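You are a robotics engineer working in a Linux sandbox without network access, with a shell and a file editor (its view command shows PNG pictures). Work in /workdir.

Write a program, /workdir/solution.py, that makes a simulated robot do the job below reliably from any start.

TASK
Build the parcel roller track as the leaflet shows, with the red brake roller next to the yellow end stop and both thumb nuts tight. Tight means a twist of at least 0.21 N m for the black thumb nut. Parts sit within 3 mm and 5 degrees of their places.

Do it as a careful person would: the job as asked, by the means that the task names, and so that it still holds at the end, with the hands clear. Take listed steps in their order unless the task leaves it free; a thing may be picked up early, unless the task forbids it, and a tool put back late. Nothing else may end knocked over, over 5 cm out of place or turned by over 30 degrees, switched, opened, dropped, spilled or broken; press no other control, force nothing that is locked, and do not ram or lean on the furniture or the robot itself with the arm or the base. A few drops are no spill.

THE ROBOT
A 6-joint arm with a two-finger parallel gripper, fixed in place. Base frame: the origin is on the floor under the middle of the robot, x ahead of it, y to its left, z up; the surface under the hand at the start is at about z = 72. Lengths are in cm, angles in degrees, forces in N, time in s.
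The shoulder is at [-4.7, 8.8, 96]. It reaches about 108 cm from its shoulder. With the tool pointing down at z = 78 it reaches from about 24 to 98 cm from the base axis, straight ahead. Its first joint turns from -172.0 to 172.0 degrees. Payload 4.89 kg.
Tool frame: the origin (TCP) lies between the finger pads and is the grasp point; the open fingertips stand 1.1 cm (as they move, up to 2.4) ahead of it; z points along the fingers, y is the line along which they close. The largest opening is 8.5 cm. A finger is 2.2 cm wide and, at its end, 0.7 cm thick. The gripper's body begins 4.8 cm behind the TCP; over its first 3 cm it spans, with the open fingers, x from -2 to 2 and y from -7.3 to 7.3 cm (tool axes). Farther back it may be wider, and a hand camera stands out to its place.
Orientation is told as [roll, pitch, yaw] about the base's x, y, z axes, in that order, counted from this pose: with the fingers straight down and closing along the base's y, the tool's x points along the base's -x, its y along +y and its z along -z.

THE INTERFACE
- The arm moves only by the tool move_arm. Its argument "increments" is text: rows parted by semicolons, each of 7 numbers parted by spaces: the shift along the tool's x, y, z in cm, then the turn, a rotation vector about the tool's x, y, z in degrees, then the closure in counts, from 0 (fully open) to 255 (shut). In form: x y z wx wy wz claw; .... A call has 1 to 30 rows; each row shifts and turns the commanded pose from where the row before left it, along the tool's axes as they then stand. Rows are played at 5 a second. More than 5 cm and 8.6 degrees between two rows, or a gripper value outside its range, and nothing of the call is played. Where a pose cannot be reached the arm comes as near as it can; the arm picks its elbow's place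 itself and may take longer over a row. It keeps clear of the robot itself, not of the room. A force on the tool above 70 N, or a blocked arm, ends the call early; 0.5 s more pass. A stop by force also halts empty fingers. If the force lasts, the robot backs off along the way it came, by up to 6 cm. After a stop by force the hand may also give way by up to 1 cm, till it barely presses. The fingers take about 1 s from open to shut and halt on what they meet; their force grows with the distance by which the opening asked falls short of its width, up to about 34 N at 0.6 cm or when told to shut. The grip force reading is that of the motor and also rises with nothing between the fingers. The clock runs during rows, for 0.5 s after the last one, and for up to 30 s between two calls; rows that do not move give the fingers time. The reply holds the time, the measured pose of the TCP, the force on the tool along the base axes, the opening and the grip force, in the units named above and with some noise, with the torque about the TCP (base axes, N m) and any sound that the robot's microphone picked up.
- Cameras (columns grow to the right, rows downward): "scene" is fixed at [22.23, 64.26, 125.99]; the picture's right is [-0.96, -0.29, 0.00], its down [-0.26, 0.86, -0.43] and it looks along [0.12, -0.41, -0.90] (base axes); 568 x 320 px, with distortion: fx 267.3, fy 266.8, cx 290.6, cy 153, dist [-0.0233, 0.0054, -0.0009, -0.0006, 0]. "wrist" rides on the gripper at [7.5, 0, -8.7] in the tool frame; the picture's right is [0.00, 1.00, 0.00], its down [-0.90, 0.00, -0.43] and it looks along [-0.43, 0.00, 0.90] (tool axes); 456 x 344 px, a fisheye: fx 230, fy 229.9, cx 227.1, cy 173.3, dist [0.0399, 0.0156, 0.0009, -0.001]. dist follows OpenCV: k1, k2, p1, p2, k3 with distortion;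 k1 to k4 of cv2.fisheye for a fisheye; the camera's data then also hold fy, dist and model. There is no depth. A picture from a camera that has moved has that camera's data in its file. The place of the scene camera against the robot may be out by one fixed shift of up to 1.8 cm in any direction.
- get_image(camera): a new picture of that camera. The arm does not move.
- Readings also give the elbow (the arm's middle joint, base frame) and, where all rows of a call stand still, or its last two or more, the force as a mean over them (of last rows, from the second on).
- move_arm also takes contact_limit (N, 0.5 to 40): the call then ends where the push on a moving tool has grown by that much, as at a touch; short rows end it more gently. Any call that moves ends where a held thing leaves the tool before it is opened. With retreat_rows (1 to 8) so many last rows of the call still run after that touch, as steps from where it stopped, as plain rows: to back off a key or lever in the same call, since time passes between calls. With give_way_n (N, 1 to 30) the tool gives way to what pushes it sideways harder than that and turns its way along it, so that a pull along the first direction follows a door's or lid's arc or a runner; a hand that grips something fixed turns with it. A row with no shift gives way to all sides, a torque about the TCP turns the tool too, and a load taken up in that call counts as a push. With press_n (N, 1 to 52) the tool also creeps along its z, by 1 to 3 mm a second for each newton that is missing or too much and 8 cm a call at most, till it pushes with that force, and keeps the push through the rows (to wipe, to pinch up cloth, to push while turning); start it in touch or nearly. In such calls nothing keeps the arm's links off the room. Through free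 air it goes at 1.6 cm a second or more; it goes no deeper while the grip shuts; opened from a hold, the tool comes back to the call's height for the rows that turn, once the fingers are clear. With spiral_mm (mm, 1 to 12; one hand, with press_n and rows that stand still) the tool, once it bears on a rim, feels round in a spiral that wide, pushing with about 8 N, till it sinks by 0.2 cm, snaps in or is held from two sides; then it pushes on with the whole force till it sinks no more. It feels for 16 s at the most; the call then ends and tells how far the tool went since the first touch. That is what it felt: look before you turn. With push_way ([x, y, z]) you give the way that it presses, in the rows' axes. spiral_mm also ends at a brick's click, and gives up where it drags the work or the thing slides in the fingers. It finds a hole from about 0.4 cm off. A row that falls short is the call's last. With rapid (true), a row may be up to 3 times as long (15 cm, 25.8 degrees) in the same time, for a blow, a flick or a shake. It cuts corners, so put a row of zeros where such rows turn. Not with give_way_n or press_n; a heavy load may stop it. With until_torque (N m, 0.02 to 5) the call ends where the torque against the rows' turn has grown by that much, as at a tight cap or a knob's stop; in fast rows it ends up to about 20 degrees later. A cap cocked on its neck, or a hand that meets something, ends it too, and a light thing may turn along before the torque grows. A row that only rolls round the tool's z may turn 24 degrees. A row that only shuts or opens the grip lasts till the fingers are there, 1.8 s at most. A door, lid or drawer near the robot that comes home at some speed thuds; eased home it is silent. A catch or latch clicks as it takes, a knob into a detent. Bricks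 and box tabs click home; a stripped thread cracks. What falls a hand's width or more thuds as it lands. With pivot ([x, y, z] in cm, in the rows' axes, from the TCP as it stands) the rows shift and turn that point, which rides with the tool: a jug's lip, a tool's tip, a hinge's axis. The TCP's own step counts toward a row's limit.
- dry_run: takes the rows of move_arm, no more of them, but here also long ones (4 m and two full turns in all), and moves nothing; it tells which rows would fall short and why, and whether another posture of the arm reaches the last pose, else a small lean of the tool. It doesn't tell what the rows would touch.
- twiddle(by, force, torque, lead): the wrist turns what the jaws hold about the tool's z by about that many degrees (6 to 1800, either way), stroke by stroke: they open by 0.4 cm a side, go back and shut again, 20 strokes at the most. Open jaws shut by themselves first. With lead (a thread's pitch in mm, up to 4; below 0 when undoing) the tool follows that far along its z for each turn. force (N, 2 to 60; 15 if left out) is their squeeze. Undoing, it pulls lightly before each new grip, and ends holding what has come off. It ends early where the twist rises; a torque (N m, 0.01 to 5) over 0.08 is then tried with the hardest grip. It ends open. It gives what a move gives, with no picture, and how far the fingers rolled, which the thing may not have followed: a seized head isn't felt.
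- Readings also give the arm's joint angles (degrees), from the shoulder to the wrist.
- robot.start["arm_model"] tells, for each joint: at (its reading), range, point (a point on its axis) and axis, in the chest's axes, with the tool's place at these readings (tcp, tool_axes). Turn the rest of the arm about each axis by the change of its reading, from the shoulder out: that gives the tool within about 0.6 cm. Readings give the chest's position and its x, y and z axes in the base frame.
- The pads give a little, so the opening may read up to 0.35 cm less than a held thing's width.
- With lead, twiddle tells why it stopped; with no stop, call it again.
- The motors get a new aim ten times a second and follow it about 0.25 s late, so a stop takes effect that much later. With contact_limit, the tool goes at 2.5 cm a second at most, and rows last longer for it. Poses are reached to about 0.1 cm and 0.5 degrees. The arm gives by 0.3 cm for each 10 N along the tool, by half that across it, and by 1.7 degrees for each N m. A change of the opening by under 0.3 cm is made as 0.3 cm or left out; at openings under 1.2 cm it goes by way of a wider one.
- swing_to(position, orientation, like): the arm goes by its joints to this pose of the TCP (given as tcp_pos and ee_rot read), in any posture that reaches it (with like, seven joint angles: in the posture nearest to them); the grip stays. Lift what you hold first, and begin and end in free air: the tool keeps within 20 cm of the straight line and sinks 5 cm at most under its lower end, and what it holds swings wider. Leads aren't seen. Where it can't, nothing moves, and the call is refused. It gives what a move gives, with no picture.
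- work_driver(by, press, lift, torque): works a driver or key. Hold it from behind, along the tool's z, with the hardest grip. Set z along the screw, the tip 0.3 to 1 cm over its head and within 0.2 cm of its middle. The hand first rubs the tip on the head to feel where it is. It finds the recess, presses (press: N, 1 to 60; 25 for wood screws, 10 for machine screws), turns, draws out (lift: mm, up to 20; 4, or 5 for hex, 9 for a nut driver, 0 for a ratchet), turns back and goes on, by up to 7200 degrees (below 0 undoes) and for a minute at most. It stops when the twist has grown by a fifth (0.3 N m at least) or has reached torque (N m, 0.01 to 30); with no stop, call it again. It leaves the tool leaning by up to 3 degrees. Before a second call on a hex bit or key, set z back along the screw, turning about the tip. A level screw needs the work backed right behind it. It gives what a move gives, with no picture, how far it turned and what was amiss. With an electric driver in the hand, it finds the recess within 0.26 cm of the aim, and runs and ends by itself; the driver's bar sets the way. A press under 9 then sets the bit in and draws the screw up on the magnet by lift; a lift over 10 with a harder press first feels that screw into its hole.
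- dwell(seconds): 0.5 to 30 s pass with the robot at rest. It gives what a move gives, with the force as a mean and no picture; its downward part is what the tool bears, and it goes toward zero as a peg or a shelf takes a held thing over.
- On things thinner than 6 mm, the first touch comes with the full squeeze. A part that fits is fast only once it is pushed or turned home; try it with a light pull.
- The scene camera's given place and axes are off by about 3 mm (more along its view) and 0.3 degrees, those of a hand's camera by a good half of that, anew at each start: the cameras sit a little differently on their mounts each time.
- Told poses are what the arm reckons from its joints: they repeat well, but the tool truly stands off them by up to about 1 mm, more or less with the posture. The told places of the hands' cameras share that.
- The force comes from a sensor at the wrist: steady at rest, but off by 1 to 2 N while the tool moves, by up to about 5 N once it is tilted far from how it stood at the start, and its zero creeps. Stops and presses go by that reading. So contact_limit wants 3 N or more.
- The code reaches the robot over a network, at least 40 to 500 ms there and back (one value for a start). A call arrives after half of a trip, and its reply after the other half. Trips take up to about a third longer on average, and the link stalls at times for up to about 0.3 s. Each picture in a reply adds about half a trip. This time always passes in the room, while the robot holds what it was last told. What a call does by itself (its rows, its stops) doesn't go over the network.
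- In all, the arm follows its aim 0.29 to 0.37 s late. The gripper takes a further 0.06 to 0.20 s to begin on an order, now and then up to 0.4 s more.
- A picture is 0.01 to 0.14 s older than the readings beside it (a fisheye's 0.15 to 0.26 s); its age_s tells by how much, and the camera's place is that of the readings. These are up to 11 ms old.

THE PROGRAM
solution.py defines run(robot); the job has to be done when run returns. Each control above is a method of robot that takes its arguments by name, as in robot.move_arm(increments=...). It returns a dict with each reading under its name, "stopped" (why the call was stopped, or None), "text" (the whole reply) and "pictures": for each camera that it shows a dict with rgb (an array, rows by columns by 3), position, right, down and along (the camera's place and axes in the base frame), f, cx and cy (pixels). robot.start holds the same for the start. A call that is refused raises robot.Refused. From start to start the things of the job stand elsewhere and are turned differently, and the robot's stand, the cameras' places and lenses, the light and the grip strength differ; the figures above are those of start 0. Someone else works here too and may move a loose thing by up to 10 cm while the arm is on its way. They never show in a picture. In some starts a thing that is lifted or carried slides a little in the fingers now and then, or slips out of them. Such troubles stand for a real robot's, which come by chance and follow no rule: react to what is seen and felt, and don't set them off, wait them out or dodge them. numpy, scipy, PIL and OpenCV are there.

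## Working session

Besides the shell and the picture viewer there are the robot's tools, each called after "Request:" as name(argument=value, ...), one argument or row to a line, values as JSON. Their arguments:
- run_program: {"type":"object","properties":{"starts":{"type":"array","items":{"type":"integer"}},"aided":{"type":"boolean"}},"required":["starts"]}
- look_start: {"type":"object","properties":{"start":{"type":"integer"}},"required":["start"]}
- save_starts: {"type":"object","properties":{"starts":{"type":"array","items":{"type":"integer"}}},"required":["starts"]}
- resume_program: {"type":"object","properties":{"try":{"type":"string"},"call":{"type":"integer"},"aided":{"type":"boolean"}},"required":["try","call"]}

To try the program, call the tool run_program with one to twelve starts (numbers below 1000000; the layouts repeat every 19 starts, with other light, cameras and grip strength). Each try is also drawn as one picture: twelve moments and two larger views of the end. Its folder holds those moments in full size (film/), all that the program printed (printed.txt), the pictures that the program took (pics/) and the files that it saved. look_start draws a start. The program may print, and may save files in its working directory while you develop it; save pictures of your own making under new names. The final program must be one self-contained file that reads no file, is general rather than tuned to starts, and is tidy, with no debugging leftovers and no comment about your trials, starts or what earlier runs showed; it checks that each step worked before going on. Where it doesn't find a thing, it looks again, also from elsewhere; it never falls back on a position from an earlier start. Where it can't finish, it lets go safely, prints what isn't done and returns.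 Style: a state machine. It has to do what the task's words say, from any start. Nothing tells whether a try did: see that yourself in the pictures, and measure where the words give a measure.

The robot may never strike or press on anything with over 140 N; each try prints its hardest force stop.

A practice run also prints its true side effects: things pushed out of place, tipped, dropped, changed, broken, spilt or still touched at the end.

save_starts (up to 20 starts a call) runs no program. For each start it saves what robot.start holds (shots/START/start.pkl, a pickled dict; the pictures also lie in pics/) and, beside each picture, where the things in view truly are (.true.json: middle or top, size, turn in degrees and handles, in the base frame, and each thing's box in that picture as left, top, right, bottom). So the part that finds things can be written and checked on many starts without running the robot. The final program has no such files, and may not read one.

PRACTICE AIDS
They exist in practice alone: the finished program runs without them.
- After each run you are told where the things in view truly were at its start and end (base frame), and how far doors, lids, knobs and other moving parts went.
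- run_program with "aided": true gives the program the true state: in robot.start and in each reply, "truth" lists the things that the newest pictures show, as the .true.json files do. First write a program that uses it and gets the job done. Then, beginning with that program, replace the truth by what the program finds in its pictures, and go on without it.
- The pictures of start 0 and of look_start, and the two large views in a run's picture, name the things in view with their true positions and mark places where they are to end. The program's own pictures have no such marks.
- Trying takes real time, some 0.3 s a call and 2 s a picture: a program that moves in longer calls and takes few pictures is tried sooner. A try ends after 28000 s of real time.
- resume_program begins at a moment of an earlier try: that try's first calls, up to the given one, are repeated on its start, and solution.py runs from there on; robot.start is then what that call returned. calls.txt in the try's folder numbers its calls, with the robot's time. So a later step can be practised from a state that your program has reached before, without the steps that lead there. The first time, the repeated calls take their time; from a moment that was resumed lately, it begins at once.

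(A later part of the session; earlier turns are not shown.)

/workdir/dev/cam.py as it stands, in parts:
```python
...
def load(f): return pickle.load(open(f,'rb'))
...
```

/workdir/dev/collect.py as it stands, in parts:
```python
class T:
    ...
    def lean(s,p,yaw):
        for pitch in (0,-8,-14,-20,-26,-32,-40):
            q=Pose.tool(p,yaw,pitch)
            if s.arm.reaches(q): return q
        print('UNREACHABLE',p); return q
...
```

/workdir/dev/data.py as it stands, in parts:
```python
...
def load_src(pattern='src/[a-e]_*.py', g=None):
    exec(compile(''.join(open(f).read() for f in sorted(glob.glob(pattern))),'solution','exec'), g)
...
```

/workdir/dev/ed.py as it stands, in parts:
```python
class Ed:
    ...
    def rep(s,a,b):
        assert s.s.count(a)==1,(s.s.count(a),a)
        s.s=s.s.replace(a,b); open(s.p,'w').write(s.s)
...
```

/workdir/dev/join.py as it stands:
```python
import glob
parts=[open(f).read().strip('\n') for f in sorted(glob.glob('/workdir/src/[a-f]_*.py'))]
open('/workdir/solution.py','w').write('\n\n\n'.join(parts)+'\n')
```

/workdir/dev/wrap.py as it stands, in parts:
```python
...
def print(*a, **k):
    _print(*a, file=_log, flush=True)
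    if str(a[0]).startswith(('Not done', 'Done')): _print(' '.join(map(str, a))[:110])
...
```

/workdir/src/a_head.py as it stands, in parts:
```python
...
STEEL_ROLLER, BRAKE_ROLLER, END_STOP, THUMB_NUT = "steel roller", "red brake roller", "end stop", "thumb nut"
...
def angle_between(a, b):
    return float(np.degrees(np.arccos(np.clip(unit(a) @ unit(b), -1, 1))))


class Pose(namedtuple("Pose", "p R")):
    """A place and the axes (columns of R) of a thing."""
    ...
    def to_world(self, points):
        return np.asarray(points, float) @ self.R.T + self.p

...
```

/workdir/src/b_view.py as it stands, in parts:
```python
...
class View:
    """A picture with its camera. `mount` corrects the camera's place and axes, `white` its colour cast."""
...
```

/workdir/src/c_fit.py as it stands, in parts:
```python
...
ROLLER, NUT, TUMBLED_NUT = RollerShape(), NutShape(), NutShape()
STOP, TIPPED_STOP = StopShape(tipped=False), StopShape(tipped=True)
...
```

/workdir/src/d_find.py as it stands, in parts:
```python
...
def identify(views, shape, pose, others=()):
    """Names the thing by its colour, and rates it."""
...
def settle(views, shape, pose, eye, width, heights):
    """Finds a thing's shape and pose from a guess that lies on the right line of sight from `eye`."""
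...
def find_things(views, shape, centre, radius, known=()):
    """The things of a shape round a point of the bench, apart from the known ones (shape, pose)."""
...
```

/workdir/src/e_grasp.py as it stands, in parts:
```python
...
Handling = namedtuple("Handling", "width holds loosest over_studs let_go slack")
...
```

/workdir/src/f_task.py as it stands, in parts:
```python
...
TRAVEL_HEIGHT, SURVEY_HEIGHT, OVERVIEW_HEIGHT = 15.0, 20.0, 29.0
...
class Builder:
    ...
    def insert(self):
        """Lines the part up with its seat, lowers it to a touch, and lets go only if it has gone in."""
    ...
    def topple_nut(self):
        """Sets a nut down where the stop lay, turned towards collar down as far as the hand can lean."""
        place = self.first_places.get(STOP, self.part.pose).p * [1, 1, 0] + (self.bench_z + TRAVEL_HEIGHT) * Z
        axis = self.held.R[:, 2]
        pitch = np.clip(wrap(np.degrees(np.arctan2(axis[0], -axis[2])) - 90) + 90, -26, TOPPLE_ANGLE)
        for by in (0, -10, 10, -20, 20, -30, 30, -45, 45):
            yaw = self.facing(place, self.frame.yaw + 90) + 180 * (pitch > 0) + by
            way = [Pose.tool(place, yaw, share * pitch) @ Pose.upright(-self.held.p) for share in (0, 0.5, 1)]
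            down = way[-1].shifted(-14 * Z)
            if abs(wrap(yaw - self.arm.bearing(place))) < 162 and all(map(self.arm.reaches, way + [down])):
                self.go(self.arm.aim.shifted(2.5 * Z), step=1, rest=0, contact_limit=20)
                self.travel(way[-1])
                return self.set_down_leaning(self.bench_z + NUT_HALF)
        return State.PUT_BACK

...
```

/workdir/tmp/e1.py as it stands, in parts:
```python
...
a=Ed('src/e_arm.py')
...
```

```bash
cd /workdir && sed -n 286,312p src/f_task.py && cat src/e_grasp.py src/e_arm.py
```

```text
    def obstacles(self, thing):
        return [(FRAME, self.frame)] + [(shape, pose) for shape, pose in self.seated() + self.things_beside(thing)
                                        if np.linalg.norm(pose.p - thing.pose.p) < 20]

    def plan_grasp(self, thing):
        """The best grasp that the arm can reach and lift from, or None."""
        bearing = self.arm.bearing(thing.pose.p)
        for grasp in rated_grasps(thing, bearing, self.obstacles(thing), self.bench_z, self.failed_grasps):
            if self.arm.reaches(grasp.pose) and self.arm.reaches(grasp.pose.at_height(self.bench_z + TRAVEL_HEIGHT)):
                return grasp
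        return None

    def look_closely(self, thing, sought, views):
        """Looks at a thing from just over its grasp, and makes it the part to fetch if it is really there."""
        grasp = self.plan_grasp(thing)
        if grasp is None:
            return False
        self.travel(grasp.pose.backed(5 if grasp.cost < AWKWARD else 9), grasp.opening)
        view = self.look()
        self.views = views + [view]
        heights = thing.pose.p[2] + np.arange(-1.2, 1.3, 0.2)
        shape, pose = settle(self.views, sought, thing.pose, views[0].eye, 0.6, heights)
        self.part = identify([view], shape, pose, self.seated() + [(FRAME, self.frame)])
        return self.part.name == thing.name and self.part.rating > DOUBTFUL

    # ---- the states

# ---------------------------------------------------------------- grasps

# width: as the gripper reads it; holds: how far behind the part's middle the TCP is put; loosest: how far it may be;
# over_studs: the height of its middle when carried over the studs; let_go: how far over its seat it may be let go;
# slack: how far from its seat (x, y, z of the frame) it may be seen and count as seated.
Handling = namedtuple("Handling", "width holds loosest over_studs let_go slack")
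HANDLING = {ROLLER: Handling(3.12, (0.8, 1.4, 1.85, 2.3), 2.1, 12.8, 1.0, (0.3, 0.25, 0.4)),
            STOP: Handling(3.0, (1.55, 2.0), 2.6, 12.2, 0.5, (0.6, 0.6, 0.4)),
            NUT: Handling(2.84, (1.75,), 2.6, 11.6, 1.1, (0.8, 0.8, 1.3)),
            TIPPED_STOP: Handling(2.8, (2.3,), 2.8, 12.2, None, None),
            TUMBLED_NUT: Handling(2.84, (1.55,), 2.2, 11.6, None, None)}
Grasp = namedtuple("Grasp", "pose opening cost")
# A grasp that costs more than this is likely to touch something.
AWKWARD = 3.5
# Where the part is tall enough, the fingertips stay over the height of the tray's rim and the cradle's board.
RIM_HEIGHT = 0.85

FINGERTIP = 2.3
# A finger seen from its side: along the tool's z, and outward from its pad.
FINGER_PROFILE = [(FINGERTIP, 0.0), (FINGERTIP, 0.4), (FINGERTIP, 0.75), (1.5, 0.85), (0.7, 0.95), (-0.2, 1.1),
                  (-1.0, 1.2), (-1.1, 2.2), (-1.1, 3.2), (-2.0, 3.6), (-3.0, 4.0), (-4.0, 4.5), (-4.8, 5.0)]
CAMERA = np.array([7.5, 0.0, -8.7])
BODY_POINTS = (list(product((-2.0, 0.0, 2.0), np.linspace(-7.3, 7.3, 11), (-4.8,)))
               + list(product((-3.7, 3.7, 6.0, 7.5, 9.5), (-2.5, 0.0, 2.5), (-8.2,))))
PART_IN_HAND = (turn(Z, 90) @ TOOL_DOWN).T


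def hand_points(opening):
    return np.array([(x, side * (opening / 2 + outward), z) for x in (-1.1, -0.4, 0.4, 1.1) for side in (-1, 1)
                     for z, outward in FINGER_PROFILE] + BODY_POINTS)


def clearance(points, obstacles):
    """The least distance of the points from the obstacles (shape, pose); below 0 inside one."""
    least = np.inf
    for shape, pose in obstacles:
        local = pose.to_local(points)[:, None]
        beyond = np.maximum(shape.boxes[:, 0] - local, local - shape.boxes[:, 1])
        least = min(least, (np.linalg.norm(np.maximum(beyond, 0), axis=-1) + np.minimum(beyond.max(-1), 0)).min())
    return least


def hand_turns(thing, bearing):
    """The ways to turn the hand for a thing, as (cost, lean, axes); a lean lowers the camera's side."""
    lie, tilt = thing.pose.R, angle_between(thing.pose.R[:, 2], Z)
    yaws, leans = [(0.0, bearing + wrap(thing.pose.yaw + 90 - bearing, 180))], [0, 8, 14, 20, 26]
    rolls, best_lean = (0, -8, 8, -14, 14, -20, 20) if thing.shape is ROLLER else (0,), 0
    if thing.name == THUMB_NUT:
        yaws, leans = [(abs(by) / 120, bearing + 10 + by) for by in range(-175, 151, 25)], leans + [-12, -24]
    if thing.shape is TUMBLED_NUT:
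        if tilt < UPSIDE_DOWN:
            yaws = [(abs(by) / 20, heading(-lie[:, 2]) + by) for by in (0, -8, 8, -16, 16)]
        lie, best_lean = np.eye(3), 0 if tilt < UPSIDE_DOWN else 26
    for (yaw_cost, yaw), lean, roll in product(yaws, leans, rolls):
        R = lie @ turn(Z, yaw - heading(lie[:, 0])) @ TOOL_DOWN @ turn(X, roll) @ turn(Y, -lean)
        yield yaw_cost + abs(lean - best_lean) / 20 + abs(roll) / 30, lean, R


def grasp_risk(tool, opening, thing, obstacles, bench_z, failed):
    """The cost of a hand that comes near other things, can't see the thing, or repeats a failed grasp."""
    hand, eye = hand_points(opening), tool.to_world(CAMERA)
    points = np.vstack([tool.backed(by).to_world(hand) for by in (0, 0.4)])
    floor = bench_z + (0 if thing.name == THUMB_NUT else RIM_HEIGHT)
    room = min(clearance(points, obstacles), points[:, 2].min() - floor + 0.15)
    hidden = any(behind_boxes(pose.to_local([thing.pose.p]), pose.to_local(eye), shape.boxes, 0.4)[0]
                 for shape, pose in obstacles)
    repeats = sum(max(1 - np.linalg.norm(tool.p - old.p) / 2.5 - tool.angle_to(old) / 60, 0) for old in failed)
    return 8 * max(0.25 - room, 0) + 2.5 * hidden + 2 * repeats


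def rated_grasps(thing, bearing, obstacles, bench_z, failed):
    """Grasps of a thing, the plainest and least risky first."""
    holds = HANDLING[thing.shape].holds
    shifts = (0,) if thing.name == THUMB_NUT else (0, -1.3, 1.3, -2.6, 2.6, -4, 4)
    queue = []
    for (cost, lean, R), shift, hold, opening in product(hand_turns(thing, bearing), shifts, holds, (4.6, 3.9)):
        tool = Pose(thing.pose.p + shift * thing.pose.R[:, 1], R).backed(hold + 0.02 * abs(lean))
        cost += abs(shift) / 4 + hold - holds[0] + 0.5 * (4.6 - opening)
        heapq.heappush(queue, (cost, len(queue), tool, opening, False))
    while queue:
        cost, number, tool, opening, with_risk = heapq.heappop(queue)
        if with_risk:
            yield Grasp(tool, opening, cost)
        else:
            cost += grasp_risk(tool, opening, thing, obstacles, bench_z, failed)
            heapq.heappush(queue, (cost, number, tool, opening, True))


def squeezed(tool, part):
    """A part's pose in the hand once the pads have centred it and set it straight."""
    local = tool.inverse() @ part
    up = local.R[:, 2]
    return Pose(local.p * [1, 0, 1], turn(Y, np.degrees(np.arctan2(-up[0], -up[2]))) @ PART_IN_HAND)


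# ---------------------------------------------------------------- the arm

FULL_OPENING = 8.5
ELBOW, LAST_JOINT = 3, 6
OUT_OF_REACH = "out of reach"


class Arm:
    """Moves the tool to poses in the base frame and keeps track of the pose last commanded."""

    def __init__(self, robot):
        self.robot = robot
        self.reading = robot.start
        self.aim = self.pose
        self.claw = self.counts(self.opening)
        model = robot.start["arm_model"]
        self.chest = Pose(np.array(robot.start["chest position"], float), np.array(robot.start["chest axes"], float).T)
        self.joint_zero, self.joint_range = np.array(model["at"], float), np.array(model["range"], float)
        self.joint_points, self.joint_axes = np.array(model["point"], float), np.array(model["axis"], float)
        tool_axes = Rotation.from_matrix(np.array(model["tool_axes"]).T).as_matrix()
        self.tool_zero = Pose(np.array(model["tcp"], float), tool_axes)

    @property
    def pose(self):
        roll, pitch, yaw = self.reading["ee_rot"]
        return Pose.tool(self.reading["tcp_pos"], yaw, pitch, roll)

    @property
    def opening(self):
        return float(self.reading["width"])

    @property
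    def joints(self):
        return np.array(self.reading["joint angles"], float)

    @staticmethod
    def counts(opening):
        return int(np.clip(round(255 * (1 - opening / FULL_OPENING)), 0, 255))

    def bearing(self, point):
        """The first joint's angle with the tool over this point."""
        offset = point - self.chest.to_world(self.joint_points[0])
        sideways = abs((self.tool_zero.p - self.joint_points[0]) @ self.joint_axes[1])
        return heading(offset) - np.degrees(np.arcsin(min(sideways / max(np.hypot(*offset[:2]), 1e-6), 1)))

    def forward(self, joints):
        """The tool's pose and its Jacobian (per degree)."""
        link, points, axes = self.chest, [], []
        for point, axis, change in zip(self.joint_points, self.joint_axes, joints - self.joint_zero):
            points.append(link.to_world(point))
            axes.append(link.R @ axis)
            R = turn(axis, change)
            link = link @ Pose(point - R @ point, R)
        tool = link @ self.tool_zero
        return tool, np.hstack([np.radians(np.cross(axes, tool.p - np.array(points))), axes]).T

    def reaches(self, pose, elbow_margin=16.0):
        """Whether the arm gets there with its elbow still bent by so much."""
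        joints = self.joint_zero.copy()
        joints[0] = self.bearing(pose.p)
        joints[LAST_JOINT] = wrap(joints[0] - pose.tool_angles()[2])
        low, high = self.joint_range.T.copy()
        low[ELBOW] = elbow_margin
        for _ in range(40):
            tool, jacobian = self.forward(joints)
            miss = np.r_[pose.p - tool.p, Rotation.from_matrix(pose.R @ tool.R.T).as_rotvec(degrees=True)]
            if np.abs(miss).max() < 0.03:
                return True
            step = jacobian.T @ np.linalg.solve(jacobian @ jacobian.T + 1e-4 * np.eye(6), miss)
            joints = np.clip(joints + step / max(1, np.abs(step).max() / 20), low, high)
        return False

    def _rows(self, targets, step):
        """Rows along straight lines; the hand turns the way round that keeps its last joint in range."""
        rows, pose = [], self.aim
        angles = pose.tool_angles()
        told_yaw = self.joints[0] - self.joints[LAST_JOINT]
        angles[2] = told_yaw + wrap(angles[2] - told_yaw)
        for target in targets:
            start, goal = pose.p, target.tool_angles()
            goal[2] = self.bearing(target.p) + wrap(goal[2] - self.bearing(target.p))
            count = int(np.ceil(max(1, np.linalg.norm(target.p - start) / step, np.abs(goal - angles).sum() / 8)))
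            for share in np.arange(1, count + 1) / count:
                roll, pitch, yaw = angles + share * (goal - angles)
                following = Pose.tool(start + share * (target.p - start), yaw, pitch, roll)
                change = pose.inverse() @ following
                rows.append(np.r_[change.p, Rotation.from_matrix(change.R).as_rotvec(degrees=True)])
                pose = following
            angles = goal
        return rows

    def play(self, rows, **options):
        """Plays rows with the present grip; returns why the arm stopped early, or None."""
        for first in range(0, len(rows), 30):
            text = "; ".join(" ".join(f"{v:.4f}" for v in row) + f" {self.claw}" for row in rows[first:first + 30])
            self.reading = self.robot.move_arm(increments=text, **options)
            if self.reading["stopped"] or OUT_OF_REACH in self.reading["text"]:
                return self.reading["stopped"] or OUT_OF_REACH
        return None

    def resync(self):
        self.aim = self.pose

    def move(self, *targets, step=4.0, rest=2, **options):
        """Goes through the poses; returns why the arm stopped early, or None."""
        stopped = self.play(self._rows(targets, step) + [np.zeros(6)] * rest, **options)
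        self.aim = targets[-1]
        lagging = np.abs(self.aim.to_local(self.pose.p)).max() > 0.12 or self.aim.angle_to(self.pose) > 0.63
        if stopped or (rest and lagging):
            self.resync()
        return stopped

    def align(self, target):
        """Goes to a near pose and trims away what the readings still show of an error."""
        goal = target
        for _ in range(4):
            stopped = self.move(goal, step=1.5)
            shift = target.p - self.pose.p
            twist = Rotation.from_matrix(target.R @ self.pose.R.T).as_rotvec(degrees=True)
            shift, twist = shift * (np.abs(shift) > [0.055, 0.055, 0.3]), twist * (np.abs(twist) > 0.31)
            if stopped or not (shift.any() or twist.any()):
                break
            goal = Pose(self.aim.p + 0.8 * shift, turn(twist, 0.8 * np.linalg.norm(twist)) @ self.aim.R)
        return stopped

    def grip(self, opening):
        self.claw = self.counts(opening)
        self.play([np.zeros(6)])

    def press(self, force, **options):
        """Pushes on along the fingers with this force."""
        stopped = self.play([np.zeros(6)] * 12, press_n=force, **options)
        self.resync()
        return stopped

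    def twiddle(self, **options):
        self.reading = self.robot.twiddle(**options)
        self.claw = self.counts(self.opening)
        self.resync()
        return self.reading["stopped"]
```

```bash
cd /workdir && cat build.sh dev/wrap.py dev/drop.py dev/ev.sh dev/ed.py && ls runs | tail -30 && ls tmp | head -80
```

```text
#!/bin/sh
cd /workdir
if [ "$1" = final ]; then python3 dev/join.py; else cat src/[a-f]_*.py dev/wrap.py $2 > solution.py; fi
python3 -m py_compile solution.py && wc -l solution.py


# ---- development wrapper (not part of the final program)
import pickle as _pickle
_run = run
TAG = ['']; _truth = {}
_log = open('log.txt', 'w'); _print = print
def print(*a, **k):
    _print(*a, file=_log, flush=True)
    if str(a[0]).startswith(('Not done', 'Done')): _print(' '.join(map(str, a))[:110])
class _Spy:
    def __init__(s, robot):
        s.r = robot; s.start = robot.start; s.Refused = robot.Refused; s.n = 0; s.last = robot.start; s.k = 0
    def __getattr__(s, name):
        f = getattr(s.r, name)
        def call(**k):
            try: r = f(**k)
            except s.Refused as e:
                print('EVENT refused', e); raise
            s.n += 1
            if name == 'get_image':
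                d = dict(r['pictures'][k['camera']]); d['truth'] = r.get('truth'); d['reading'] = {a: b for a, b in s.last.items() if a not in ('pictures', 'truth', 'arm_model')}; d['tag'] = TAG[0]; d['camera'] = k['camera']
                _truth['t'] = r.get('truth') or []
                b = _truth.get('b'); d['mount'], d['white'], d['frame'] = b.mount, b.white, b.frame and tuple(b.frame)
                _pickle.dump(d, open('v%03d.pkl' % s.n, 'wb')); print('   [%d] pic %s' % (s.n, TAG[0]))
            elif name != 'dry_run':
                s.last = r
                known = ('t:','tcp_pos','ee_rot','contact_force','ft_torque','width','gripper_force','joint','elbow','chest','mean force')
                extra = [l[:160] for l in r['text'].split('\n') if not l.startswith(known)]
                print('   [%d] %s t=%s %s %s F%s T%s w%s' % (s.n, name[:4], r['t'], r['tcp_pos'], r['ee_rot'], r.get('mean force', r['contact_force']), r['ft_torque'], r['width']), {a: b for a, b in k.items() if a != 'increments'} or '', extra or '')
            return r
        return call
def _err(name, p):
    ts = [t for t in _truth.get('t', []) if t['name'].endswith(name.split()[-1])]
    if not ts: return ''
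    t = min(ts, key=lambda t: np.linalg.norm(t['centre'] - p)); return 'err%s tilt%d' % ((p - t['centre']).round(1), t['tilt'])
def _show(t):
    b = _truth['b']
    return t and '%s %.2f %s y%.0f t%.0f %s' % ('TIPPED' if t.shape is TIPPED_STOP else t.name[:5], t.rating, b.frame.to_local(t.pose.p).round(2), wrap(t.pose.yaw - b.frame.yaw, 180), angle_between(t.pose.R[:, 2], Z), _err(t.name, t.pose.p))
def _after(owner, name, report):
    f = owner[name] if isinstance(owner, dict) else getattr(owner, name)
    def g(*a, **k):
        r = f(*a, **k); report(r, *a, **k); return r
    owner.__setitem__(name, g) if isinstance(owner, dict) else setattr(owner, name, g)
_last = {}
_after(globals(), 'fit_shape', lambda r, *a, **k: _last.update(fit=r))
_after(globals(), 'best_fit', lambda r, *a, **k: _last.update(best=r))
_after(globals(), 'identify', lambda r, *a, **k: _last.update(thing=r))
_after(globals(), 'find_things', lambda r, *a, **k: print('  FOUND', *['\n      ' + _show(t) for t in r]))
_after(Builder, 'fit_frame', lambda r, *a: _last.setdefault('frames', []).append(r.rating))
_after(Builder, 'track_frame', lambda r, b, v: print('  track' if r else 'EVENT frame lost', '%.2f' % rate(v, b.frame_with(b.frame)[0], b.frame, b.frame_with(b.frame)[1]), '%.2f' % max(_last.pop('frames', [-1])), b.frame.p.round(2), round(b.frame.yaw, 2)))
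_after(Builder, 'find_frame', lambda r, b: print('  frames', np.round(_last.pop('frames', []), 2)))
_after(Builder, 'measure_hold', lambda r, b, v: print('  hold %.2f' % _last['best'].support, b.part.name[:5], b.held.p.round(2), 'pitch %.1f' % angle_between(b.held.R[:, 2], -Z), _err(b.part.name, (b.arm.pose @ b.held).p)))
_after(Builder, 'seen_in', lambda r, b, v, s: print('  seen' if r else 'EVENT unseen', _show(_last['thing'])))
_after(Builder, 'look_closely', lambda r, b, t, s, v: print('  close' if r else 'EVENT unconfirmed', _show(b.part)))
_after(Builder, 'close_on_part', lambda r, b: print('  grip' if r else 'EVENT no grip', '%.2f' % _last['fit'].support, b.arm.opening))
_after(Builder, 'astray', lambda r, b: print('  gap', ((b.arm.pose @ b.held).p - b.seat_pose(b.seat).p).round(2)))
_after(Builder, 'back_off', lambda r, b: print('EVENT BLOCKED'))
_after(Builder, 'plan_grasp', lambda r, b, t: print('  grasp', r and (r.pose.to_local(t.pose.p).round(2), r.pose.tool_angles().round(0), r.opening, round(r.cost, 1))))
_after(Builder, 'calibrate', lambda r, b: print('CAL', b.frame.p.round(2), round(b.frame.yaw, 2), b.mount is not None and (b.mount[:3].round(2), np.degrees(b.mount[3:]).round(2))))
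_step = Builder.step
_USUAL = set('FIND_FRAME>CALIBRATE CALIBRATE>CHOOSE CHOOSE>FIND_PART FIND_PART>PICK PICK>CARRY CARRY>INSERT INSERT>CHECK CHECK>CHOOSE CHOOSE>TIGHTEN TIGHTEN>CHOOSE CHOOSE>INSPECT INSPECT>DONE'.split())
def _logged(b, state):
    _truth['b'] = b; TAG[0] = state.name + ' ' + (b.seat.name if b.seat else ''); print('STATE', TAG[0], b.seat and b.seat.place)
    r = _step(b, state)
    if state.name + '>' + r.name not in _USUAL: print('EVENT', state.name + '>' + r.name, b.seat and b.seat.name, (b.arm.reading.get('stopped') or '')[:40])
    return r
Builder.step = _logged
def run(robot):
    _run(_Spy(robot))

# ---- forced drops (development only)
MAX_TRIES = 16
_DROPS = {STEEL_ROLLER: 3, BRAKE_ROLLER: 2, END_STOP: 1, THUMB_NUT: 1}
_play = Arm.play; _rng = {}
def _dropping(arm, rows, **options):
    b = _truth.get('b')
    if b and TAG[0].startswith('CARRY') and b.held and not options and len(rows) > 5 and _DROPS[b.seat.name] > 0:
        rng = _rng.setdefault('r', np.random.default_rng(int(abs(b.frame.p[0] * 1e4))))
        if b.seat.shape is not ROLLER or b.seat.name == BRAKE_ROLLER or rng.random() < 0.6:
            _DROPS[b.seat.name] -= 1
            k = int(rng.integers(0, min(len(rows) - 3, 26)))
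            wide = arm.counts(arm.opening + 0.7)
            text = "; ".join(" ".join(f"{v:.4f}" for v in row) + f" {arm.claw if i < k else wide}" for i, row in enumerate(rows[:k + 4]))
            arm.reading = arm.robot.move_arm(increments=text); arm.claw = wide
            arm.reading = dict(arm.reading, stopped='forced: left the tool')
            return 'forced: left the tool'
    return _play(arm, rows, **options)
Arm.play = _dropping
def _no_tighten(b):
    b.tight.add(b.seat); return State.CHOOSE
Builder.tighten = _no_tighten
#!/bin/sh
for r in "$@"; do echo "== $r"; grep -E '^EVENT|^Not done|^Done' $r/log.txt | sed 's/^EVENT //; s/stopped in row //; s/: the held thing left.*/ SLIP/; s/forced: left the tool/DROP/; s/>CHOOSE//; s/steel roller/S/; s/red brake roller/R/; s/end stop/stop/; s/thumb nut/nut/; s/: the track is built.*//' | sed 's/^unconfirmed.*/unconf/' | uniq -c | sed 's/^ *1 //; s/^ *//' | cut -c1-75 | tr '\n' '|'; echo; done
class Ed:
    def __init__(s,p): s.p=p; s.s=open(p).read()
    def rep(s,a,b):
        assert s.s.count(a)==1,(s.s.count(a),a)
        s.s=s.s.replace(a,b); open(s.p,'w').write(s.s)
    def between(s,a,b,new):
        i=s.s.index(a); j=s.s.index(b,i+1) if b else len(s.s); s.s=s.s[:i]+new+s.s[j:]; open(s.p,'w').write(s.s)
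023_start111
024_start105
024_start109
024_start111
025_start105
025_start109
025_start111
026_start105
026_start109
026_start113
027_start304
027_start305
027_start306
027_start307
027_start308
027_start309
027_start310
027_start311
027_start312
027_start313
027_start314
027_start315
028_start119
028_start120
028_start121
028_start122
028_start123
028_start124
028_start125
028_start126
c1.py
c2.py
c3.py
cand0.pk
cand1.pk
cols.pkl
e1.py
f1.py
f2.py
feat.npy
fit0.pk
fr1.py
fr2.py
fr3.py
fuzz.py
fz1.txt
fz2.txt
g1.py
g2.py
g3.py
g4.py
g5.py
h1.py
h2.pkl
h2.py
h3.py
i1.py
i2.py
i3.py
i4.py
l1.py
m.png
m0.png
m1.png
m1.py
m2.png
m2.py
m3.png
m3.py
m4.py
m5.py
mask.png
n1.py
n2.py
n3.py
n4.py
n5.py
n6.py
nutcases.pkl
o0
o0.txt
o1
o1.txt
o2.txt
r.py
r1.py
r2.py
r3.py
t1.py
```

```bash
cd /workdir && cat dev/data.py && sed -n 1,60p tmp/g2.py && grep -n -B14 -A3 'EVENT unconfirmed' runs/028_start126/log.txt | cut -c1-170 | head -70
```

```text
import glob, pickle, re, os, sys, time
import numpy as np, cv2
def load_src(pattern='src/[a-e]_*.py', g=None):
    exec(compile(''.join(open(f).read() for f in sorted(glob.glob(pattern))),'solution','exec'), g)
def runs(pats=('runs/007*','runs/008*','runs/009*')):
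    for r in sorted(sum([glob.glob(p) for p in pats],[]), key=lambda r:int(r.split('start')[1])):
        f=r+'/log.txt' if os.path.exists(r+'/log.txt') else r+'/printed.txt'
        l=[l for l in open(f) if l.startswith('CAL')][0]
        v=[float(x) for x in re.findall(r'-?\d+\.?\d*',l.split('{')[0])]
        yield r, np.r_[v[6:9],np.radians(v[9:12])], v[:4]
def pics(r, tags=None):
    for f in sorted(glob.glob(r+'/v*.pkl')):
        d=pickle.load(open(f,'rb'))
        if tags is None or d['tag'].startswith(tags): d['file']=f; yield d
def montage(ims, cols, out, scale=1.0):
    ims=[cv2.resize(np.asarray(i,np.uint8),None,fx=scale,fy=scale,interpolation=cv2.INTER_AREA if scale<1 else cv2.INTER_CUBIC) for i in ims]
    h=max(i.shape[0] for i in ims); w=max(i.shape[1] for i in ims)
    M=np.zeros((h*((len(ims)+cols-1)//cols),w*cols,3),np.uint8)
    for k,i in enumerate(ims): M[k//cols*h:k//cols*h+i.shape[0],k%cols*w:k%cols*w+i.shape[1]]=i
    cv2.imwrite(out,M[...,::-1])
import sys; sys.path.insert(0,'dev'); from data import *
load_src(g=globals())
F=Pose.upright([0,0,72]); obs=[(FRAME,F),(ROLLER,F@Pose.upright([-13.2,0,3.8]))]
for x in (-16.6,-17.0,-17.3,-17.6,-18,-18.5,-19,-20,-21):
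    t=Thing(BRAKE_ROLLER,ROLLER,Pose.upright([x,0,73.6]),1); t0=time.time()
    g=next(rated_grasps(t,90,obs,72,[])); print(x,g.pose.to_local(t.pose.p).round(1),g.pose.tool_angles().round(0),g.opening,'cost %.1f'%g.cost,'%.1f s'%(time.time()-t0))
247-STATE FIND_PART steel roller (-13.2, 0.0, 3.8)
248-   [129] move t=234.1 [3.8, 64.05, 87.04] [-0.1, -0.2, 96.3] F[-0.3, -0.1, 0.0] T[0.04, -0.04, 0.0] w3.87  
249-   [130] move t=236.0 [10.16, 65.77, 92.06] [-0.1, -0.1, 96.3] F[-0.26, 0.07, -0.14] T[-0.02, -0.07, 0.01] w8.51  
250-   [131] pic FIND_PART steel roller
251-   [132] move t=238.3 [-2.79, 64.32, 92.06] [-0.1, -0.1, 96.3] F[-0.13, 0.22, -0.03] T[-0.06, 0.05, 0.01] w8.51  
252-   [133] pic FIND_PART steel roller
253-  track 0.63 0.82 [39.67 67.96 72.01] 6.32
254-  FOUND 
255-      red b 0.80 [-39.19  12.87   2.82] y-8 t0 err[-0.  -0.2  0. ] tilt0 
256-      steel 0.57 [-44.63   1.28   4.13] y-0 t21 err[ 0.1 -0.1  0. ] tilt20
257-  grasp (array([-0. , -0. ,  0.8]), array([  0., -21.,  96.]), 4.6, 0.0)
258-   [134] move t=245.9 [-4.67, 62.28, 87.06] [0.1, -20.9, 96.2] F[0.1, 0.1, 0.5] T[-0.02, 0.02, 0.04] w4.61  
259-   [135] move t=249.4 [-4.6, 62.32, 81.61] [0.1, -20.9, 96.2] F[0.08, -0.04, 0.61] T[0.02, 0.0, 0.01] w4.61 {'contact_limit': 12} 
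260-   [136] pic FIND_PART steel roller
261:EVENT unconfirmed steel 0.27 [-44.78   1.85   4.18] y4 t9 err[-0.1  0.5  0.1] tilt20
262-   [137] move t=250.8 [-4.59, 62.31, 87.04] [0.1, -20.9, 96.2] F[0.1, 0.0, 0.0] T[0.02, 0.01, 0.0] w4.61  
263-   [138] move t=252.7 [-1.74, 64.46, 92.02] [0.0, 0.1, 96.2] F[-0.12, -0.36, -0.27] T[0.04, -0.05, 0.0] w8.51  
264-   [139] pic FIND_PART steel roller
--
269-      red b 0.71 [-39.2   12.96   2.81] y-8 t0 err[-0.  -0.1  0. ] tilt0 
270-      steel 0.56 [-44.64   1.33   4.12] y-0 t21 err[ 0.1 -0.   0. ] tilt20 
271-      red b 0.36 [-39.7    8.48   5.77] y-4 t12 err[-0.  -4.6  3. ] tilt0
272-   [142] move t=265.1 [19.17, 66.74, 92.01] [0.0, 0.1, 96.1] F[-0.13, -0.1, -0.17] T[0.05, -0.06, 0.0] w8.51  
273-   [143] pic FIND_PART steel roller
274-   [144] move t=267.4 [32.08, 68.15, 92.06] [0.0, 0.1, 96.2] F[-0.24, 0.28, -0.35] T[-0.03, -0.08, 0.02] w8.51  
275-   [145] pic FIND_PART steel roller
276-  track 0.75 -1.00 [39.67 67.96 72.01] 6.32
277-  FOUND 
278-      steel 0.45 [ 7.   -0.72  1.77] y-1 t1 err[ 4.6 -0.2 -2. ] tilt0
279-  grasp (array([0.  , 0.  , 1.85]), array([14.,  1., 96.]), 4.6, np.float64(4.9))
280-   [146] move t=274.6 [49.3, 68.4, 87.04] [14.0, 0.8, 95.4] F[-0.4, 1.0, 0.7] T[-0.13, -0.1, 0.07] w4.61  
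281-   [147] move t=277.0 [49.26, 68.4, 84.36] [14.0, 0.8, 95.4] F[0.26, 0.74, 0.5] T[-0.1, 0.02, 0.06] w4.61 {'contact_limit': 12} 
282-   [148] pic FIND_PART steel roller
283:EVENT unconfirmed steel 0.10 [ 6.71 -0.77  2.05] y-4 t4 err[ 4.3 -0.3 -1.7] tilt0
284-   [149] move t=278.1 [49.29, 68.43, 87.12] [13.9, 0.8, 95.4] F[0.1, 0.6, 0.0] T[-0.08, 0.04, 0.05] w4.61  
285-   [150] move t=281.7 [12.85, 78.08, 92.01] [0.0, -0.1, 96.1] F[-0.03, 0.12, -0.02] T[0.04, 0.04, 0.01] w8.51  
286-   [151] pic FIND_PART steel roller
--
351-   [187] pic FIND_PART steel roller
352-   [188] move t=379.7 [65.1, 65.19, 92.04] [0.1, 0.0, 96.1] F[-0.19, 0.3, 0.2] T[-0.03, -0.05, 0.0] w8.51  
353-   [189] pic FIND_PART steel roller
354-  track 0.77 -1.00 [39.67 67.96 72.01] 6.32
355-  FOUND
356-   [190] move t=387.1 [59.56, 70.21, 92.04] [0.1, 0.0, 96.1] F[-0.39, 0.27, -0.09] T[0.01, -0.04, 0.0] w8.51  
357-   [191] pic FIND_PART steel roller
358-   [192] move t=389.4 [46.63, 68.8, 92.03] [0.1, -0.1, 96.1] F[-0.24, 0.09, -0.28] T[0.03, -0.01, 0.0] w8.51  
359-   [193] pic FIND_PART steel roller
360-  track 0.75 -1.00 [39.67 67.96 72.01] 6.32
361-  FOUND 
362-      steel 0.46 [23.4  24.39  4.02] y-2 t21 err[18.1 26.6  0.2] tilt0 
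363-      steel 0.37 [ 9.29 -1.26  2.43] y-0 t1 err[ 6.9 -0.5 -1.4] tilt0
364-  grasp None
365:EVENT unconfirmed steel 0.10 [ 6.71 -0.77  2.05] y-4 t4 err[ 4.3 -0.3 -1.7] tilt0
366-   [194] move t=417.6 [60.61, 55.21, 92.04] [0.1, 0.0, 96.1] F[-0.19, 0.29, -0.09] T[-0.06, -0.08, 0.0] w8.51  
367-   [195] pic FIND_PART steel roller
368-   [196] move t=419.9 [73.54, 56.7, 92.04] [0.1, 0.0, 96.1] F[-0.17, 0.24, 0.0] T[-0.04, -0.08, 0.01] w8.51  
--
396-STATE CHOOSE steel roller (-13.2, 0.0, 3.8)
397-STATE FIND_PART steel roller (-13.2, 0.0, 3.8)
398-   [210] move t=460.2 [10.04, 65.72, 92.07] [0.1, -0.1, 96.1] F[-0.34, 0.03, -0.4] T[0.03, 0.0, 0.01] w8.51  
399-   [211] pic FIND_PART steel roller
400-   [212] move t=462.6 [-2.77, 64.31, 91.96] [-0.1, 0.2, 96.5] F[-0.18, 0.33, -0.29] T[-0.04, 0.03, 0.0] w8.51  
401-   [213] pic FIND_PART steel roller
402-  track 0.71 -1.00 [39.67 67.96 72.01] 6.32
403-  FOUND 
404-      red b 0.76 [-39.18  12.92   2.73] y-8 t0 err[ 0.  -0.1 -0.1] tilt0 
405-      steel 0.59 [-44.64   1.29   4.1 ] y-0 t20 err[ 0.1 -0.1  0. ] tilt20
406-  grasp (array([-0. , -0. ,  0.8]), array([  1., -20.,  96.]), 4.6, 0.0)
407-   [214] move t=468.1 [-4.55, 62.24, 86.96] [0.5, -20.3, 96.4] F[-0.1, -0.1, 0.7] T[-0.01, -0.03, 0.01] w4.61  
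408-   [215] move t=471.6 [-4.51, 62.23, 81.57] [0.5, -20.2, 96.4] F[-0.48, 0.06, 0.48] T[0.01, -0.07, 0.0] w4.61 {'contact_limit': 12} 
```

```bash
cd /workdir && grep -nE 'STATE|EVENT|grasp|close|FOUND|^      ' runs/028_start123/log.txt | awk '/end stop/{f=1} f' | cut -c1-150 | head -90
```

```text
365:STATE FIND_PART end stop (np.float64(13.9), np.float64(0.0), np.float64(6.4))
372:  FOUND 
373:      end s 0.91 [22.84  7.7   1.83] y7 t0 err[ 0. -0. -0.] tilt0
374:  FOUND 
375:      thumb 0.94 [29.33 12.49  1.24] y6 t1 err[0. 0. 0.] tilt0 
376:      thumb 0.93 [30.24  4.52  1.3 ] y6 t1 err[0.1 0.  0.1] tilt0
377:  grasp (array([ 0.  , -0.  ,  1.55]), array([ 0., -0., 90.]), 4.6, 0.0)
381:  close end s 0.94 [22.84  7.7   1.81] y7 t0 err[ 0.1 -0.  -0. ] tilt0
382:STATE PICK end stop (np.float64(13.9), np.float64(0.0), np.float64(6.4))
383:  grasp (array([-0.  ,  0.  ,  1.55]), array([ 0.,  0., 90.]), 4.6, 0.0)
390:STATE CARRY end stop (np.float64(13.9), np.float64(0.0), np.float64(6.4))
393:EVENT CARRY>CHOOSE end stop forced: left the tool
394:STATE CHOOSE end stop (np.float64(13.9), np.float64(0.0), np.float64(6.4))
395:STATE FIND_PART end stop (np.float64(13.9), np.float64(0.0), np.float64(6.4))
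402:  FOUND 
403:      TIPPED 0.72 [17.56  0.22  1.86] y6 t70 err[0.1 0.1 0. ] tilt20
404:  FOUND 
405:      thumb 0.94 [30.23  4.58  1.3 ] y6 t1 err[0.  0.1 0.1] tilt0 
406:      thumb 0.93 [29.3  12.47  1.35] y6 t0 err[0.  0.  0.1] tilt0
407:  grasp (array([-1.26,  0.  ,  2.89]), array([71., -5., 76.]), 4.6, np.float64(30.5))
411:EVENT BLOCKED
412:EVENT FIND_PART>CHOOSE end stop 
413:STATE CHOOSE end stop (np.float64(13.9), np.float64(0.0), np.float64(6.4))
414:STATE FIND_PART end stop (np.float64(13.9), np.float64(0.0), np.float64(6.4))
420:  FOUND 
421:      end s 0.65 [17.57  0.24  1.84] y6 t20 err[0.1 0.1 0. ] tilt20
422:  FOUND 
423:      thumb 0.93 [29.33 12.53  1.29] y6 t1 err[0.  0.1 0.1] tilt0 
424:      thumb 0.93 [30.24  4.6   1.28] y6 t0 err[0.1 0.1 0.1] tilt0
425:  grasp (array([-0., -0.,  2.]), array([-20.,   0.,  90.]), 3.9, np.float64(3.2))
429:  close end s 0.77 [17.57  0.23  1.83] y6 t19 err[ 0.1  0.1 -0. ] tilt20
430:STATE PICK end stop (np.float64(13.9), np.float64(0.0), np.float64(6.4))
431:  grasp (array([ 0., -0.,  2.]), array([-19.,   0.,  90.]), 3.9, np.float64(3.2))
434:EVENT BLOCKED
435:EVENT PICK>CHOOSE end stop 
436:STATE CHOOSE end stop (np.float64(13.9), np.float64(0.0), np.float64(6.4))
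437:STATE FIND_PART end stop (np.float64(13.9), np.float64(0.0), np.float64(6.4))
444:  FOUND 
445:      end s 0.66 [17.56  0.2   1.85] y6 t19 err[0.1 0.  0. ] tilt20
446:  FOUND 
447:      thumb 0.92 [29.33 12.48  1.3 ] y6 t0 err[0.  0.  0.1] tilt0 
448:      thumb 0.89 [30.24  4.56  1.28] y6 t1 err[0.1 0.1 0.1] tilt0
449:  grasp (array([-2.6, -0. ,  2. ]), array([-19.,  -1.,  90.]), 3.9, np.float64(3.8))
453:  close end s 0.79 [17.55  0.24  1.82] y6 t19 err[ 0.1  0.1 -0. ] tilt20
454:STATE PICK end stop (np.float64(13.9), np.float64(0.0), np.float64(6.4))
455:  grasp (array([-2.6, -0. ,  2. ]), array([-19.,  -0.,  90.]), 3.9, np.float64(3.9))
456:EVENT PICK>NUDGE end stop 
457:STATE NUDGE end stop (np.float64(13.9), np.float64(0.0), np.float64(6.4))
464:EVENT NUDGE>CHOOSE end stop 
465:STATE CHOOSE end stop (np.float64(13.9), np.float64(0.0), np.float64(6.4))
466:STATE FIND_PART end stop (np.float64(13.9), np.float64(0.0), np.float64(6.4))
473:  FOUND 
474:      end s 0.95 [20.03  0.49  1.82] y10 t19 err[ 0.1  0.  -0. ] tilt18
475:  FOUND 
476:      thumb 0.93 [31.23 13.43  1.27] y6 t0 err[0.  0.1 0. ] tilt0 
477:      thumb 0.92 [32.56  5.55  1.27] y6 t1 err[0.1 0.1 0. ] tilt0 
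478:      thumb 0.37 [ 5.84 -6.08  7.53] y6 t1 err[-27.8  -8.5   6.3] tilt0
479:  grasp (array([ 0., -0.,  2.]), array([-19.,   0.,  93.]), 4.6, np.float64(4.5))
483:  close end s 0.94 [20.03  0.51  1.83] y10 t19 err[ 0.1  0.1 -0. ] tilt18
484:STATE PICK end stop (np.float64(13.9), np.float64(0.0), np.float64(6.4))
485:  grasp (array([ 0., -0.,  2.]), array([-19.,  -0.,  93.]), 4.6, np.float64(4.6))
486:EVENT PICK>NUDGE end stop 
487:STATE NUDGE end stop (np.float64(13.9), np.float64(0.0), np.float64(6.4))
494:EVENT NUDGE>CHOOSE end stop 
495:STATE CHOOSE end stop (np.float64(13.9), np.float64(0.0), np.float64(6.4))
496:STATE FIND_PART end stop (np.float64(13.9), np.float64(0.0), np.float64(6.4))
503:  FOUND 
504:      end s 0.94 [22.6   0.96  1.86] y15 t19 err[0.1 0.  0. ] tilt18
505:  FOUND 
506:      thumb 0.92 [34.56  7.25  1.28] y6 t0 err[0.1 0.  0.1] tilt0 
507:      thumb 0.89 [32.45 14.92  1.3 ] y6 t0 err[ 0.  -0.   0.1] tilt0
508:  grasp (array([-2.6,  0. ,  2. ]), array([-19.,   0.,  99.]), 3.9, np.float64(3.3))
512:  close end s 0.89 [22.59  0.99  1.87] y15 t19 err[0.1 0.1 0. ] tilt18
513:STATE PICK end stop (np.float64(13.9), np.float64(0.0), np.float64(6.4))
514:  grasp (array([-2.6,  0. ,  2. ]), array([-19.,   0.,  99.]), 3.9, np.float64(3.4))
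521:STATE CARRY end stop (np.float64(13.9), np.float64(0.0), np.float64(6.4))
524:STATE INSERT end stop (np.float64(13.9), np.float64(0.0), np.float64(6.4))
536:STATE CHECK end stop (np.float64(13.9), np.float64(0.0), np.float64(6.4))
540:STATE CHOOSE end stop (np.float64(13.9), np.float64(0.0), np.float64(6.4))
541:STATE FIND_PART thumb nut (13.9, -5.0, 8.6)
548:  FOUND 
549:      thumb 0.94 [32.48 14.94  1.32] y6 t0 err[0.  0.  0.1] tilt0 
550:      thumb 0.89 [34.58  7.25  1.37] y6 t1 err[0.1 0.  0.1] tilt0 
551:      thumb 0.35 [58.71 12.23  3.23] y6 t1 err[24.6  2.3  2. ] tilt0
552:  grasp (array([0.  , 0.  , 1.75]), array([ 0.,  1., 39.]), 4.6, 0.0)
556:  close thumb 0.74 [34.57  7.21  1.38] y6 t1 err[0.1 0.  0.1] tilt0
557:STATE PICK thumb nut (13.9, -5.0, 8.6)
558:  grasp (array([0.  , 0.  , 1.75]), array([ 0.,  1., 39.]), 4.6, 0.0)
565:STATE CARRY thumb nut (13.9, -5.0, 8.6)
568:EVENT CARRY>CHOOSE thumb nut forced: left the tool
```

```bash
cd /workdir && rm -rf src_bak22 && cp -r src src_bak22 && python3 - <<'E'
import sys; sys.path.insert(0,'dev')
from ed import Ed
e=Ed('src/f_task.py')
e.rep("""        heights = thing.pose.p[2] + np.arange(-1.2, 1.3, 0.2)
        shape, pose = settle(self.views, sought, thing.pose, views[0].eye, 0.6, heights)
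""","""        rise = 1.2 + abs(thing.pose.R[2, 1]) * thing.shape.half * (thing.name != THUMB_NUT)
        heights = thing.pose.p[2] + np.arange(-rise, rise + 0.1, 0.2)
        shape, pose = settle(self.views, sought, thing.pose, views[0].eye, 0.6, heights)
""")
e.rep('''        """Sets a nut down where the stop lay, turned towards collar down as far as the hand can lean."""
        place = self.first_places.get(STOP, self.part.pose).p * [1, 1, 0] + (self.bench_z + TRAVEL_HEIGHT) * Z
''','''        """Sets a nut down in the tray's middle, turned towards collar down as far as the hand can lean."""
        place = np.mean([self.first_places.get(shape, self.part.pose).p for shape in (STOP, NUT)], axis=0)
        place[2] = self.bench_z + TRAVEL_HEIGHT
''')
e=Ed('src/e_grasp.py')
e.rep("STOP: Handling(3.0, (1.55, 2.0), 2.6,","STOP: Handling(3.0, (1.55, 2.0, 2.65), 2.6,")
E
cat > tmp/t126.py <<'E'
import sys; sys.path.insert(0,'dev'); from data import *
load_src(g=globals())
def V(n):
    d=pickle.load(open('runs/028_start126/v%03d.pkl'%n,'rb')); return View(d,d['reading']['width'],d['mount'],d['white']),d
(a,d),(b,_),(c,_)=V(131),V(133),V(136)
F=Pose(*d['frame'])
th=[t for t in find_things([a,b],ROLLER,F.to_world([-42,3,0]),20) if t.name==STEEL_ROLLER][0]
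for rise in (1.2,1.2+abs(th.pose.R[2,1])*ROLLER.half):
    t0=time.time()
    s,p=settle([a,b,c],ROLLER,th.pose,a.eye,0.6,th.pose.p[2]+np.arange(-rise,rise+.1,.2))
    print(rise,identify([c],s,p).rating,p.p,angle_between(p.R[:,2],Z),time.time()-t0)
E
OMP_NUM_THREADS=1 python3 tmp/t126.py; grep -n "half" src/c_fit.py src/b_view.py | head -20
```

```text
1.2 0.24536503800733117 [-5.03430974 64.86683073 76.1934242 ] 9.11006060177362 0.03408026695251465
3.8966208018086004 0.6468863731602352 [-4.86406586 64.37044991 76.12641544] 20.219446307438822 0.046889543533325195
src/c_fit.py:81:    half, waist, girth, lowest, highest, search_widths = ROLLER_HALF, 7.4, 2.95, 1.6, 7.8, (2.2, 1.6, 1.0)
src/c_fit.py:108:    half, waist, girth, lowest, highest, search_widths = STOP_HALF[1], 6.0, 2.75, 1.4, 11.5, (2.0, 1.2)
src/c_fit.py:152:    half, girth, lowest, highest, search_widths = NUT_RADIUS, 1.9, 0.8, 10.5, (1.0, 0.6)
src/b_view.py:162:    half = np.abs(cells).max()
src/b_view.py:163:    kernel = np.zeros((2 * half + 1, 2 * half + 1), np.float32)
src/b_view.py:164:    np.add.at(kernel, (cells[:, 1] + half, cells[:, 0] + half), 1.0 / len(points))
```

```bash
cd /workdir && python3 - <<'E'
import sys; sys.path.insert(0,'dev')
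from ed import Ed
e=Ed('src/f_task.py')
e.rep("""        rise = 1.2 + abs(thing.pose.R[2, 1]) * thing.shape.half * (thing.name != THUMB_NUT)
        heights = thing.pose.p[2] + np.arange(-rise, rise + 0.1, 0.2)
""","""        end_rise = 0 if thing.name == THUMB_NUT else abs(thing.pose.R[2, 1]) * thing.shape.half
        heights = thing.pose.p[2] + np.arange(-1.2 - end_rise, 1.3 + end_rise, 0.2)
""")
E
./build.sh dev dev/drop.py
```

```text
1749 solution.py
```

Request:
run_program(
  starts=[123,126,128,129],
  aided=true,
)

```text
start 123: the program ran to its end; ended at 1517 s after 528 calls; force stops 0; side effects: none; picture: runs/029_start123/film.png
truly, at the start (base frame, cm): roller track frame middle [39.5, 49.8, 76.8], turned -7.0 degrees; steel track roller middle [-6.2, 63.8, 74.8], turned 1.0 degrees; steel track roller middle [5.0, 64.0, 74.8], turned 1.0 degrees; steel track roller middle [10.6, 64.2, 74.8], turned 1.0 degrees; steel track roller middle [16.2, 64.3, 74.8], turned 1.0 degrees; red brake roller middle [-0.6, 63.9, 74.8], turned 1.0 degrees; yellow end stop middle [63.0, 55.0, 73.8], turned 0.0 degrees; black thumb nut middle [70.0, 51.0, 73.2], turned -90.0 degrees; black thumb nut middle [70.0, 59.0, 73.2], turned -90.0 degrees
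truly, at the end (base frame, cm): roller track frame middle [39.5, 49.9, 76.8], turned -7.0 degrees; steel track roller middle [26.4, 51.5, 75.8], turned -6.0 degrees; steel track roller middle [31.6, 50.8, 75.8], turned -7.0 degrees; steel track roller middle [41.9, 49.5, 75.8], turned -7.0 degrees; steel track roller middle [36.7, 50.2, 75.8], turned -7.0 degrees; red brake roller middle [47.0, 49.0, 75.8], turned 174.0 degrees; yellow end stop middle [53.4, 48.3, 78.4], turned 173.0 degrees; black thumb nut middle [52.7, 43.3, 81.3], turned -50.0 degrees; red tape gun middle [83.6, 55.3, 74.9], turned 92.0 degrees; end stop tray middle [68.0, 55.8, 72.4], turned 3.0 degrees; new waybill label middle [96.5, 49.5, 79.5], turned 0.0 degrees; label feeder middle [96.5, 52.1, 75.7], turned 0.0 degrees
Not done: 1 x thumb nut to fit

start 126: the program ran to its end; ended at 703 s after 355 calls; force stops 0; side effects: none; picture: runs/029_start126/film.png
truly, at the start (base frame, cm): roller track frame middle [39.7, 67.9, 76.8], turned 6.0 degrees; steel track roller middle [-6.3, 76.7, 74.8], turned -2.0 degrees; steel track roller middle [4.9, 76.4, 74.8], turned -2.0 degrees; steel track roller middle [10.5, 76.3, 74.8], turned -2.0 degrees; steel track roller middle [16.1, 76.1, 74.8], turned -2.0 degrees; red brake roller middle [-0.7, 76.6, 74.8], turned -2.0 degrees; yellow end stop middle [63.0, 65.0, 73.8], turned 0.0 degrees; black thumb nut middle [70.0, 61.0, 73.2], turned -90.0 degrees; black thumb nut middle [70.0, 69.0, 73.2], turned -90.0 degrees
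truly, at the end (base frame, cm): roller track frame middle [39.7, 68.0, 76.8], turned 6.0 degrees; steel track roller middle [26.6, 66.5, 75.8], turned 6.0 degrees; steel track roller middle [31.8, 67.0, 75.8], turned 6.0 degrees; steel track roller middle [36.9, 67.6, 75.8], turned -174.0 degrees; steel track roller middle [42.1, 68.3, 75.8], turned 6.0 degrees; red brake roller middle [47.3, 68.8, 75.8], turned 6.0 degrees; yellow end stop middle [53.5, 69.5, 78.4], turned 6.0 degrees; black thumb nut middle [53.0, 74.4, 81.3], turned -39.0 degrees; black thumb nut middle [54.1, 64.5, 81.3], turned -26.0 degrees; roller track leaflet middle [49.9, 94.9, 85.3], turned 8.0 degrees; roller cradle middle [4.9, 76.4, 73.8], turned -2.0 degrees; end stop tray middle [66.5, 64.9, 72.4], turned 0.0 degrees
Done: the track is built and both thumb nuts are tight.

start 128: the program ran to its end; ended at 1077 s after 457 calls; force stops 0; side effects: none; picture: runs/029_start128/film.png
truly, at the start (base frame, cm): roller track frame middle [38.7, 61.8, 76.8], turned 4.0 degrees; steel track roller middle [-6.6, 57.1, 74.8], turned 1.0 degrees; steel track roller middle [4.6, 57.2, 74.8], turned 1.0 degrees; steel track roller middle [10.2, 57.2, 74.8], turned 1.0 degrees; steel track roller middle [15.8, 57.3, 74.8], turned 1.0 degrees; red brake roller middle [-1.0, 57.1, 74.8], turned 1.0 degrees; yellow end stop middle [63.6, 62.5, 73.8], turned -1.0 degrees; black thumb nut middle [70.6, 58.5, 73.2], turned -91.0 degrees; black thumb nut middle [70.6, 66.5, 73.2], turned -91.0 degrees
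truly, at the end (base frame, cm): roller track frame middle [38.7, 61.8, 76.8], turned 4.0 degrees; steel track roller middle [25.5, 60.8, 75.8], turned 5.0 degrees; steel track roller middle [30.7, 61.3, 75.8], turned 4.0 degrees; steel track roller middle [35.8, 61.6, 75.8], turned 4.0 degrees; steel track roller middle [41.1, 62.0, 75.8], turned 4.0 degrees; red brake roller middle [46.2, 62.5, 75.8], turned 4.0 degrees; yellow end stop middle [52.5, 62.8, 78.4], turned -176.0 degrees; black thumb nut middle [52.1, 67.9, 81.3], turned -41.0 degrees; black thumb nut middle [52.9, 57.9, 81.3], turned -103.0 degrees; roller cradle middle [4.6, 57.2, 73.8], turned 1.0 degrees; roller track leaflet middle [46.8, 92.7, 85.3], turned 14.0 degrees; end stop tray middle [67.0, 62.9, 72.4], turned -1.0 degrees
Done: the track is built and both thumb nuts are tight.

start 129: the program ran to its end; ended at 1058 s after 439 calls; force stops 0; side effects: none; picture: runs/029_start129/film.png
truly, at the start (base frame, cm): roller track frame middle [35.7, 54.3, 76.8], turned 1.0 degrees; steel track roller middle [-10.9, 46.7, 74.8], turned 7.0 degrees; steel track roller middle [0.2, 48.1, 74.8], turned 7.0 degrees; steel track roller middle [5.8, 48.8, 74.8], turned 7.0 degrees; steel track roller middle [11.3, 49.5, 74.8], turned 7.0 degrees; red brake roller middle [-5.3, 47.4, 74.8], turned 7.0 degrees; yellow end stop middle [58.0, 50.0, 73.8], turned 0.0 degrees; black thumb nut middle [65.0, 46.0, 73.2], turned -90.0 degrees; black thumb nut middle [65.0, 54.0, 73.2], turned -90.0 degrees; end stop tray middle [61.5, 50.0, 72.4], turned 0.0 degrees
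truly, at the end (base frame, cm): roller track frame middle [35.7, 54.3, 76.8], turned 1.0 degrees; steel track roller middle [22.5, 54.2, 75.8], turned 1.0 degrees; steel track roller middle [27.7, 54.2, 75.8], turned 1.0 degrees; steel track roller middle [32.9, 54.4, 75.8], turned 1.0 degrees; steel track roller middle [38.1, 54.3, 75.8], turned -179.0 degrees; red brake roller middle [43.3, 54.5, 75.8], turned -179.0 degrees; yellow end stop middle [49.6, 54.5, 78.4], turned 1.0 degrees; black thumb nut middle [49.5, 59.5, 81.3], turned -38.0 degrees; black thumb nut middle [49.7, 49.5, 81.3], turned 36.0 degrees; roller track leaflet middle [39.1, 81.0, 85.3], turned 8.0 degrees; roller cradle middle [0.2, 48.1, 73.8], turned 7.0 degrees; end stop tray middle [61.6, 50.1, 72.4], turned 0.0 degrees
Done: the track is built and both thumb nuts are tight.
```

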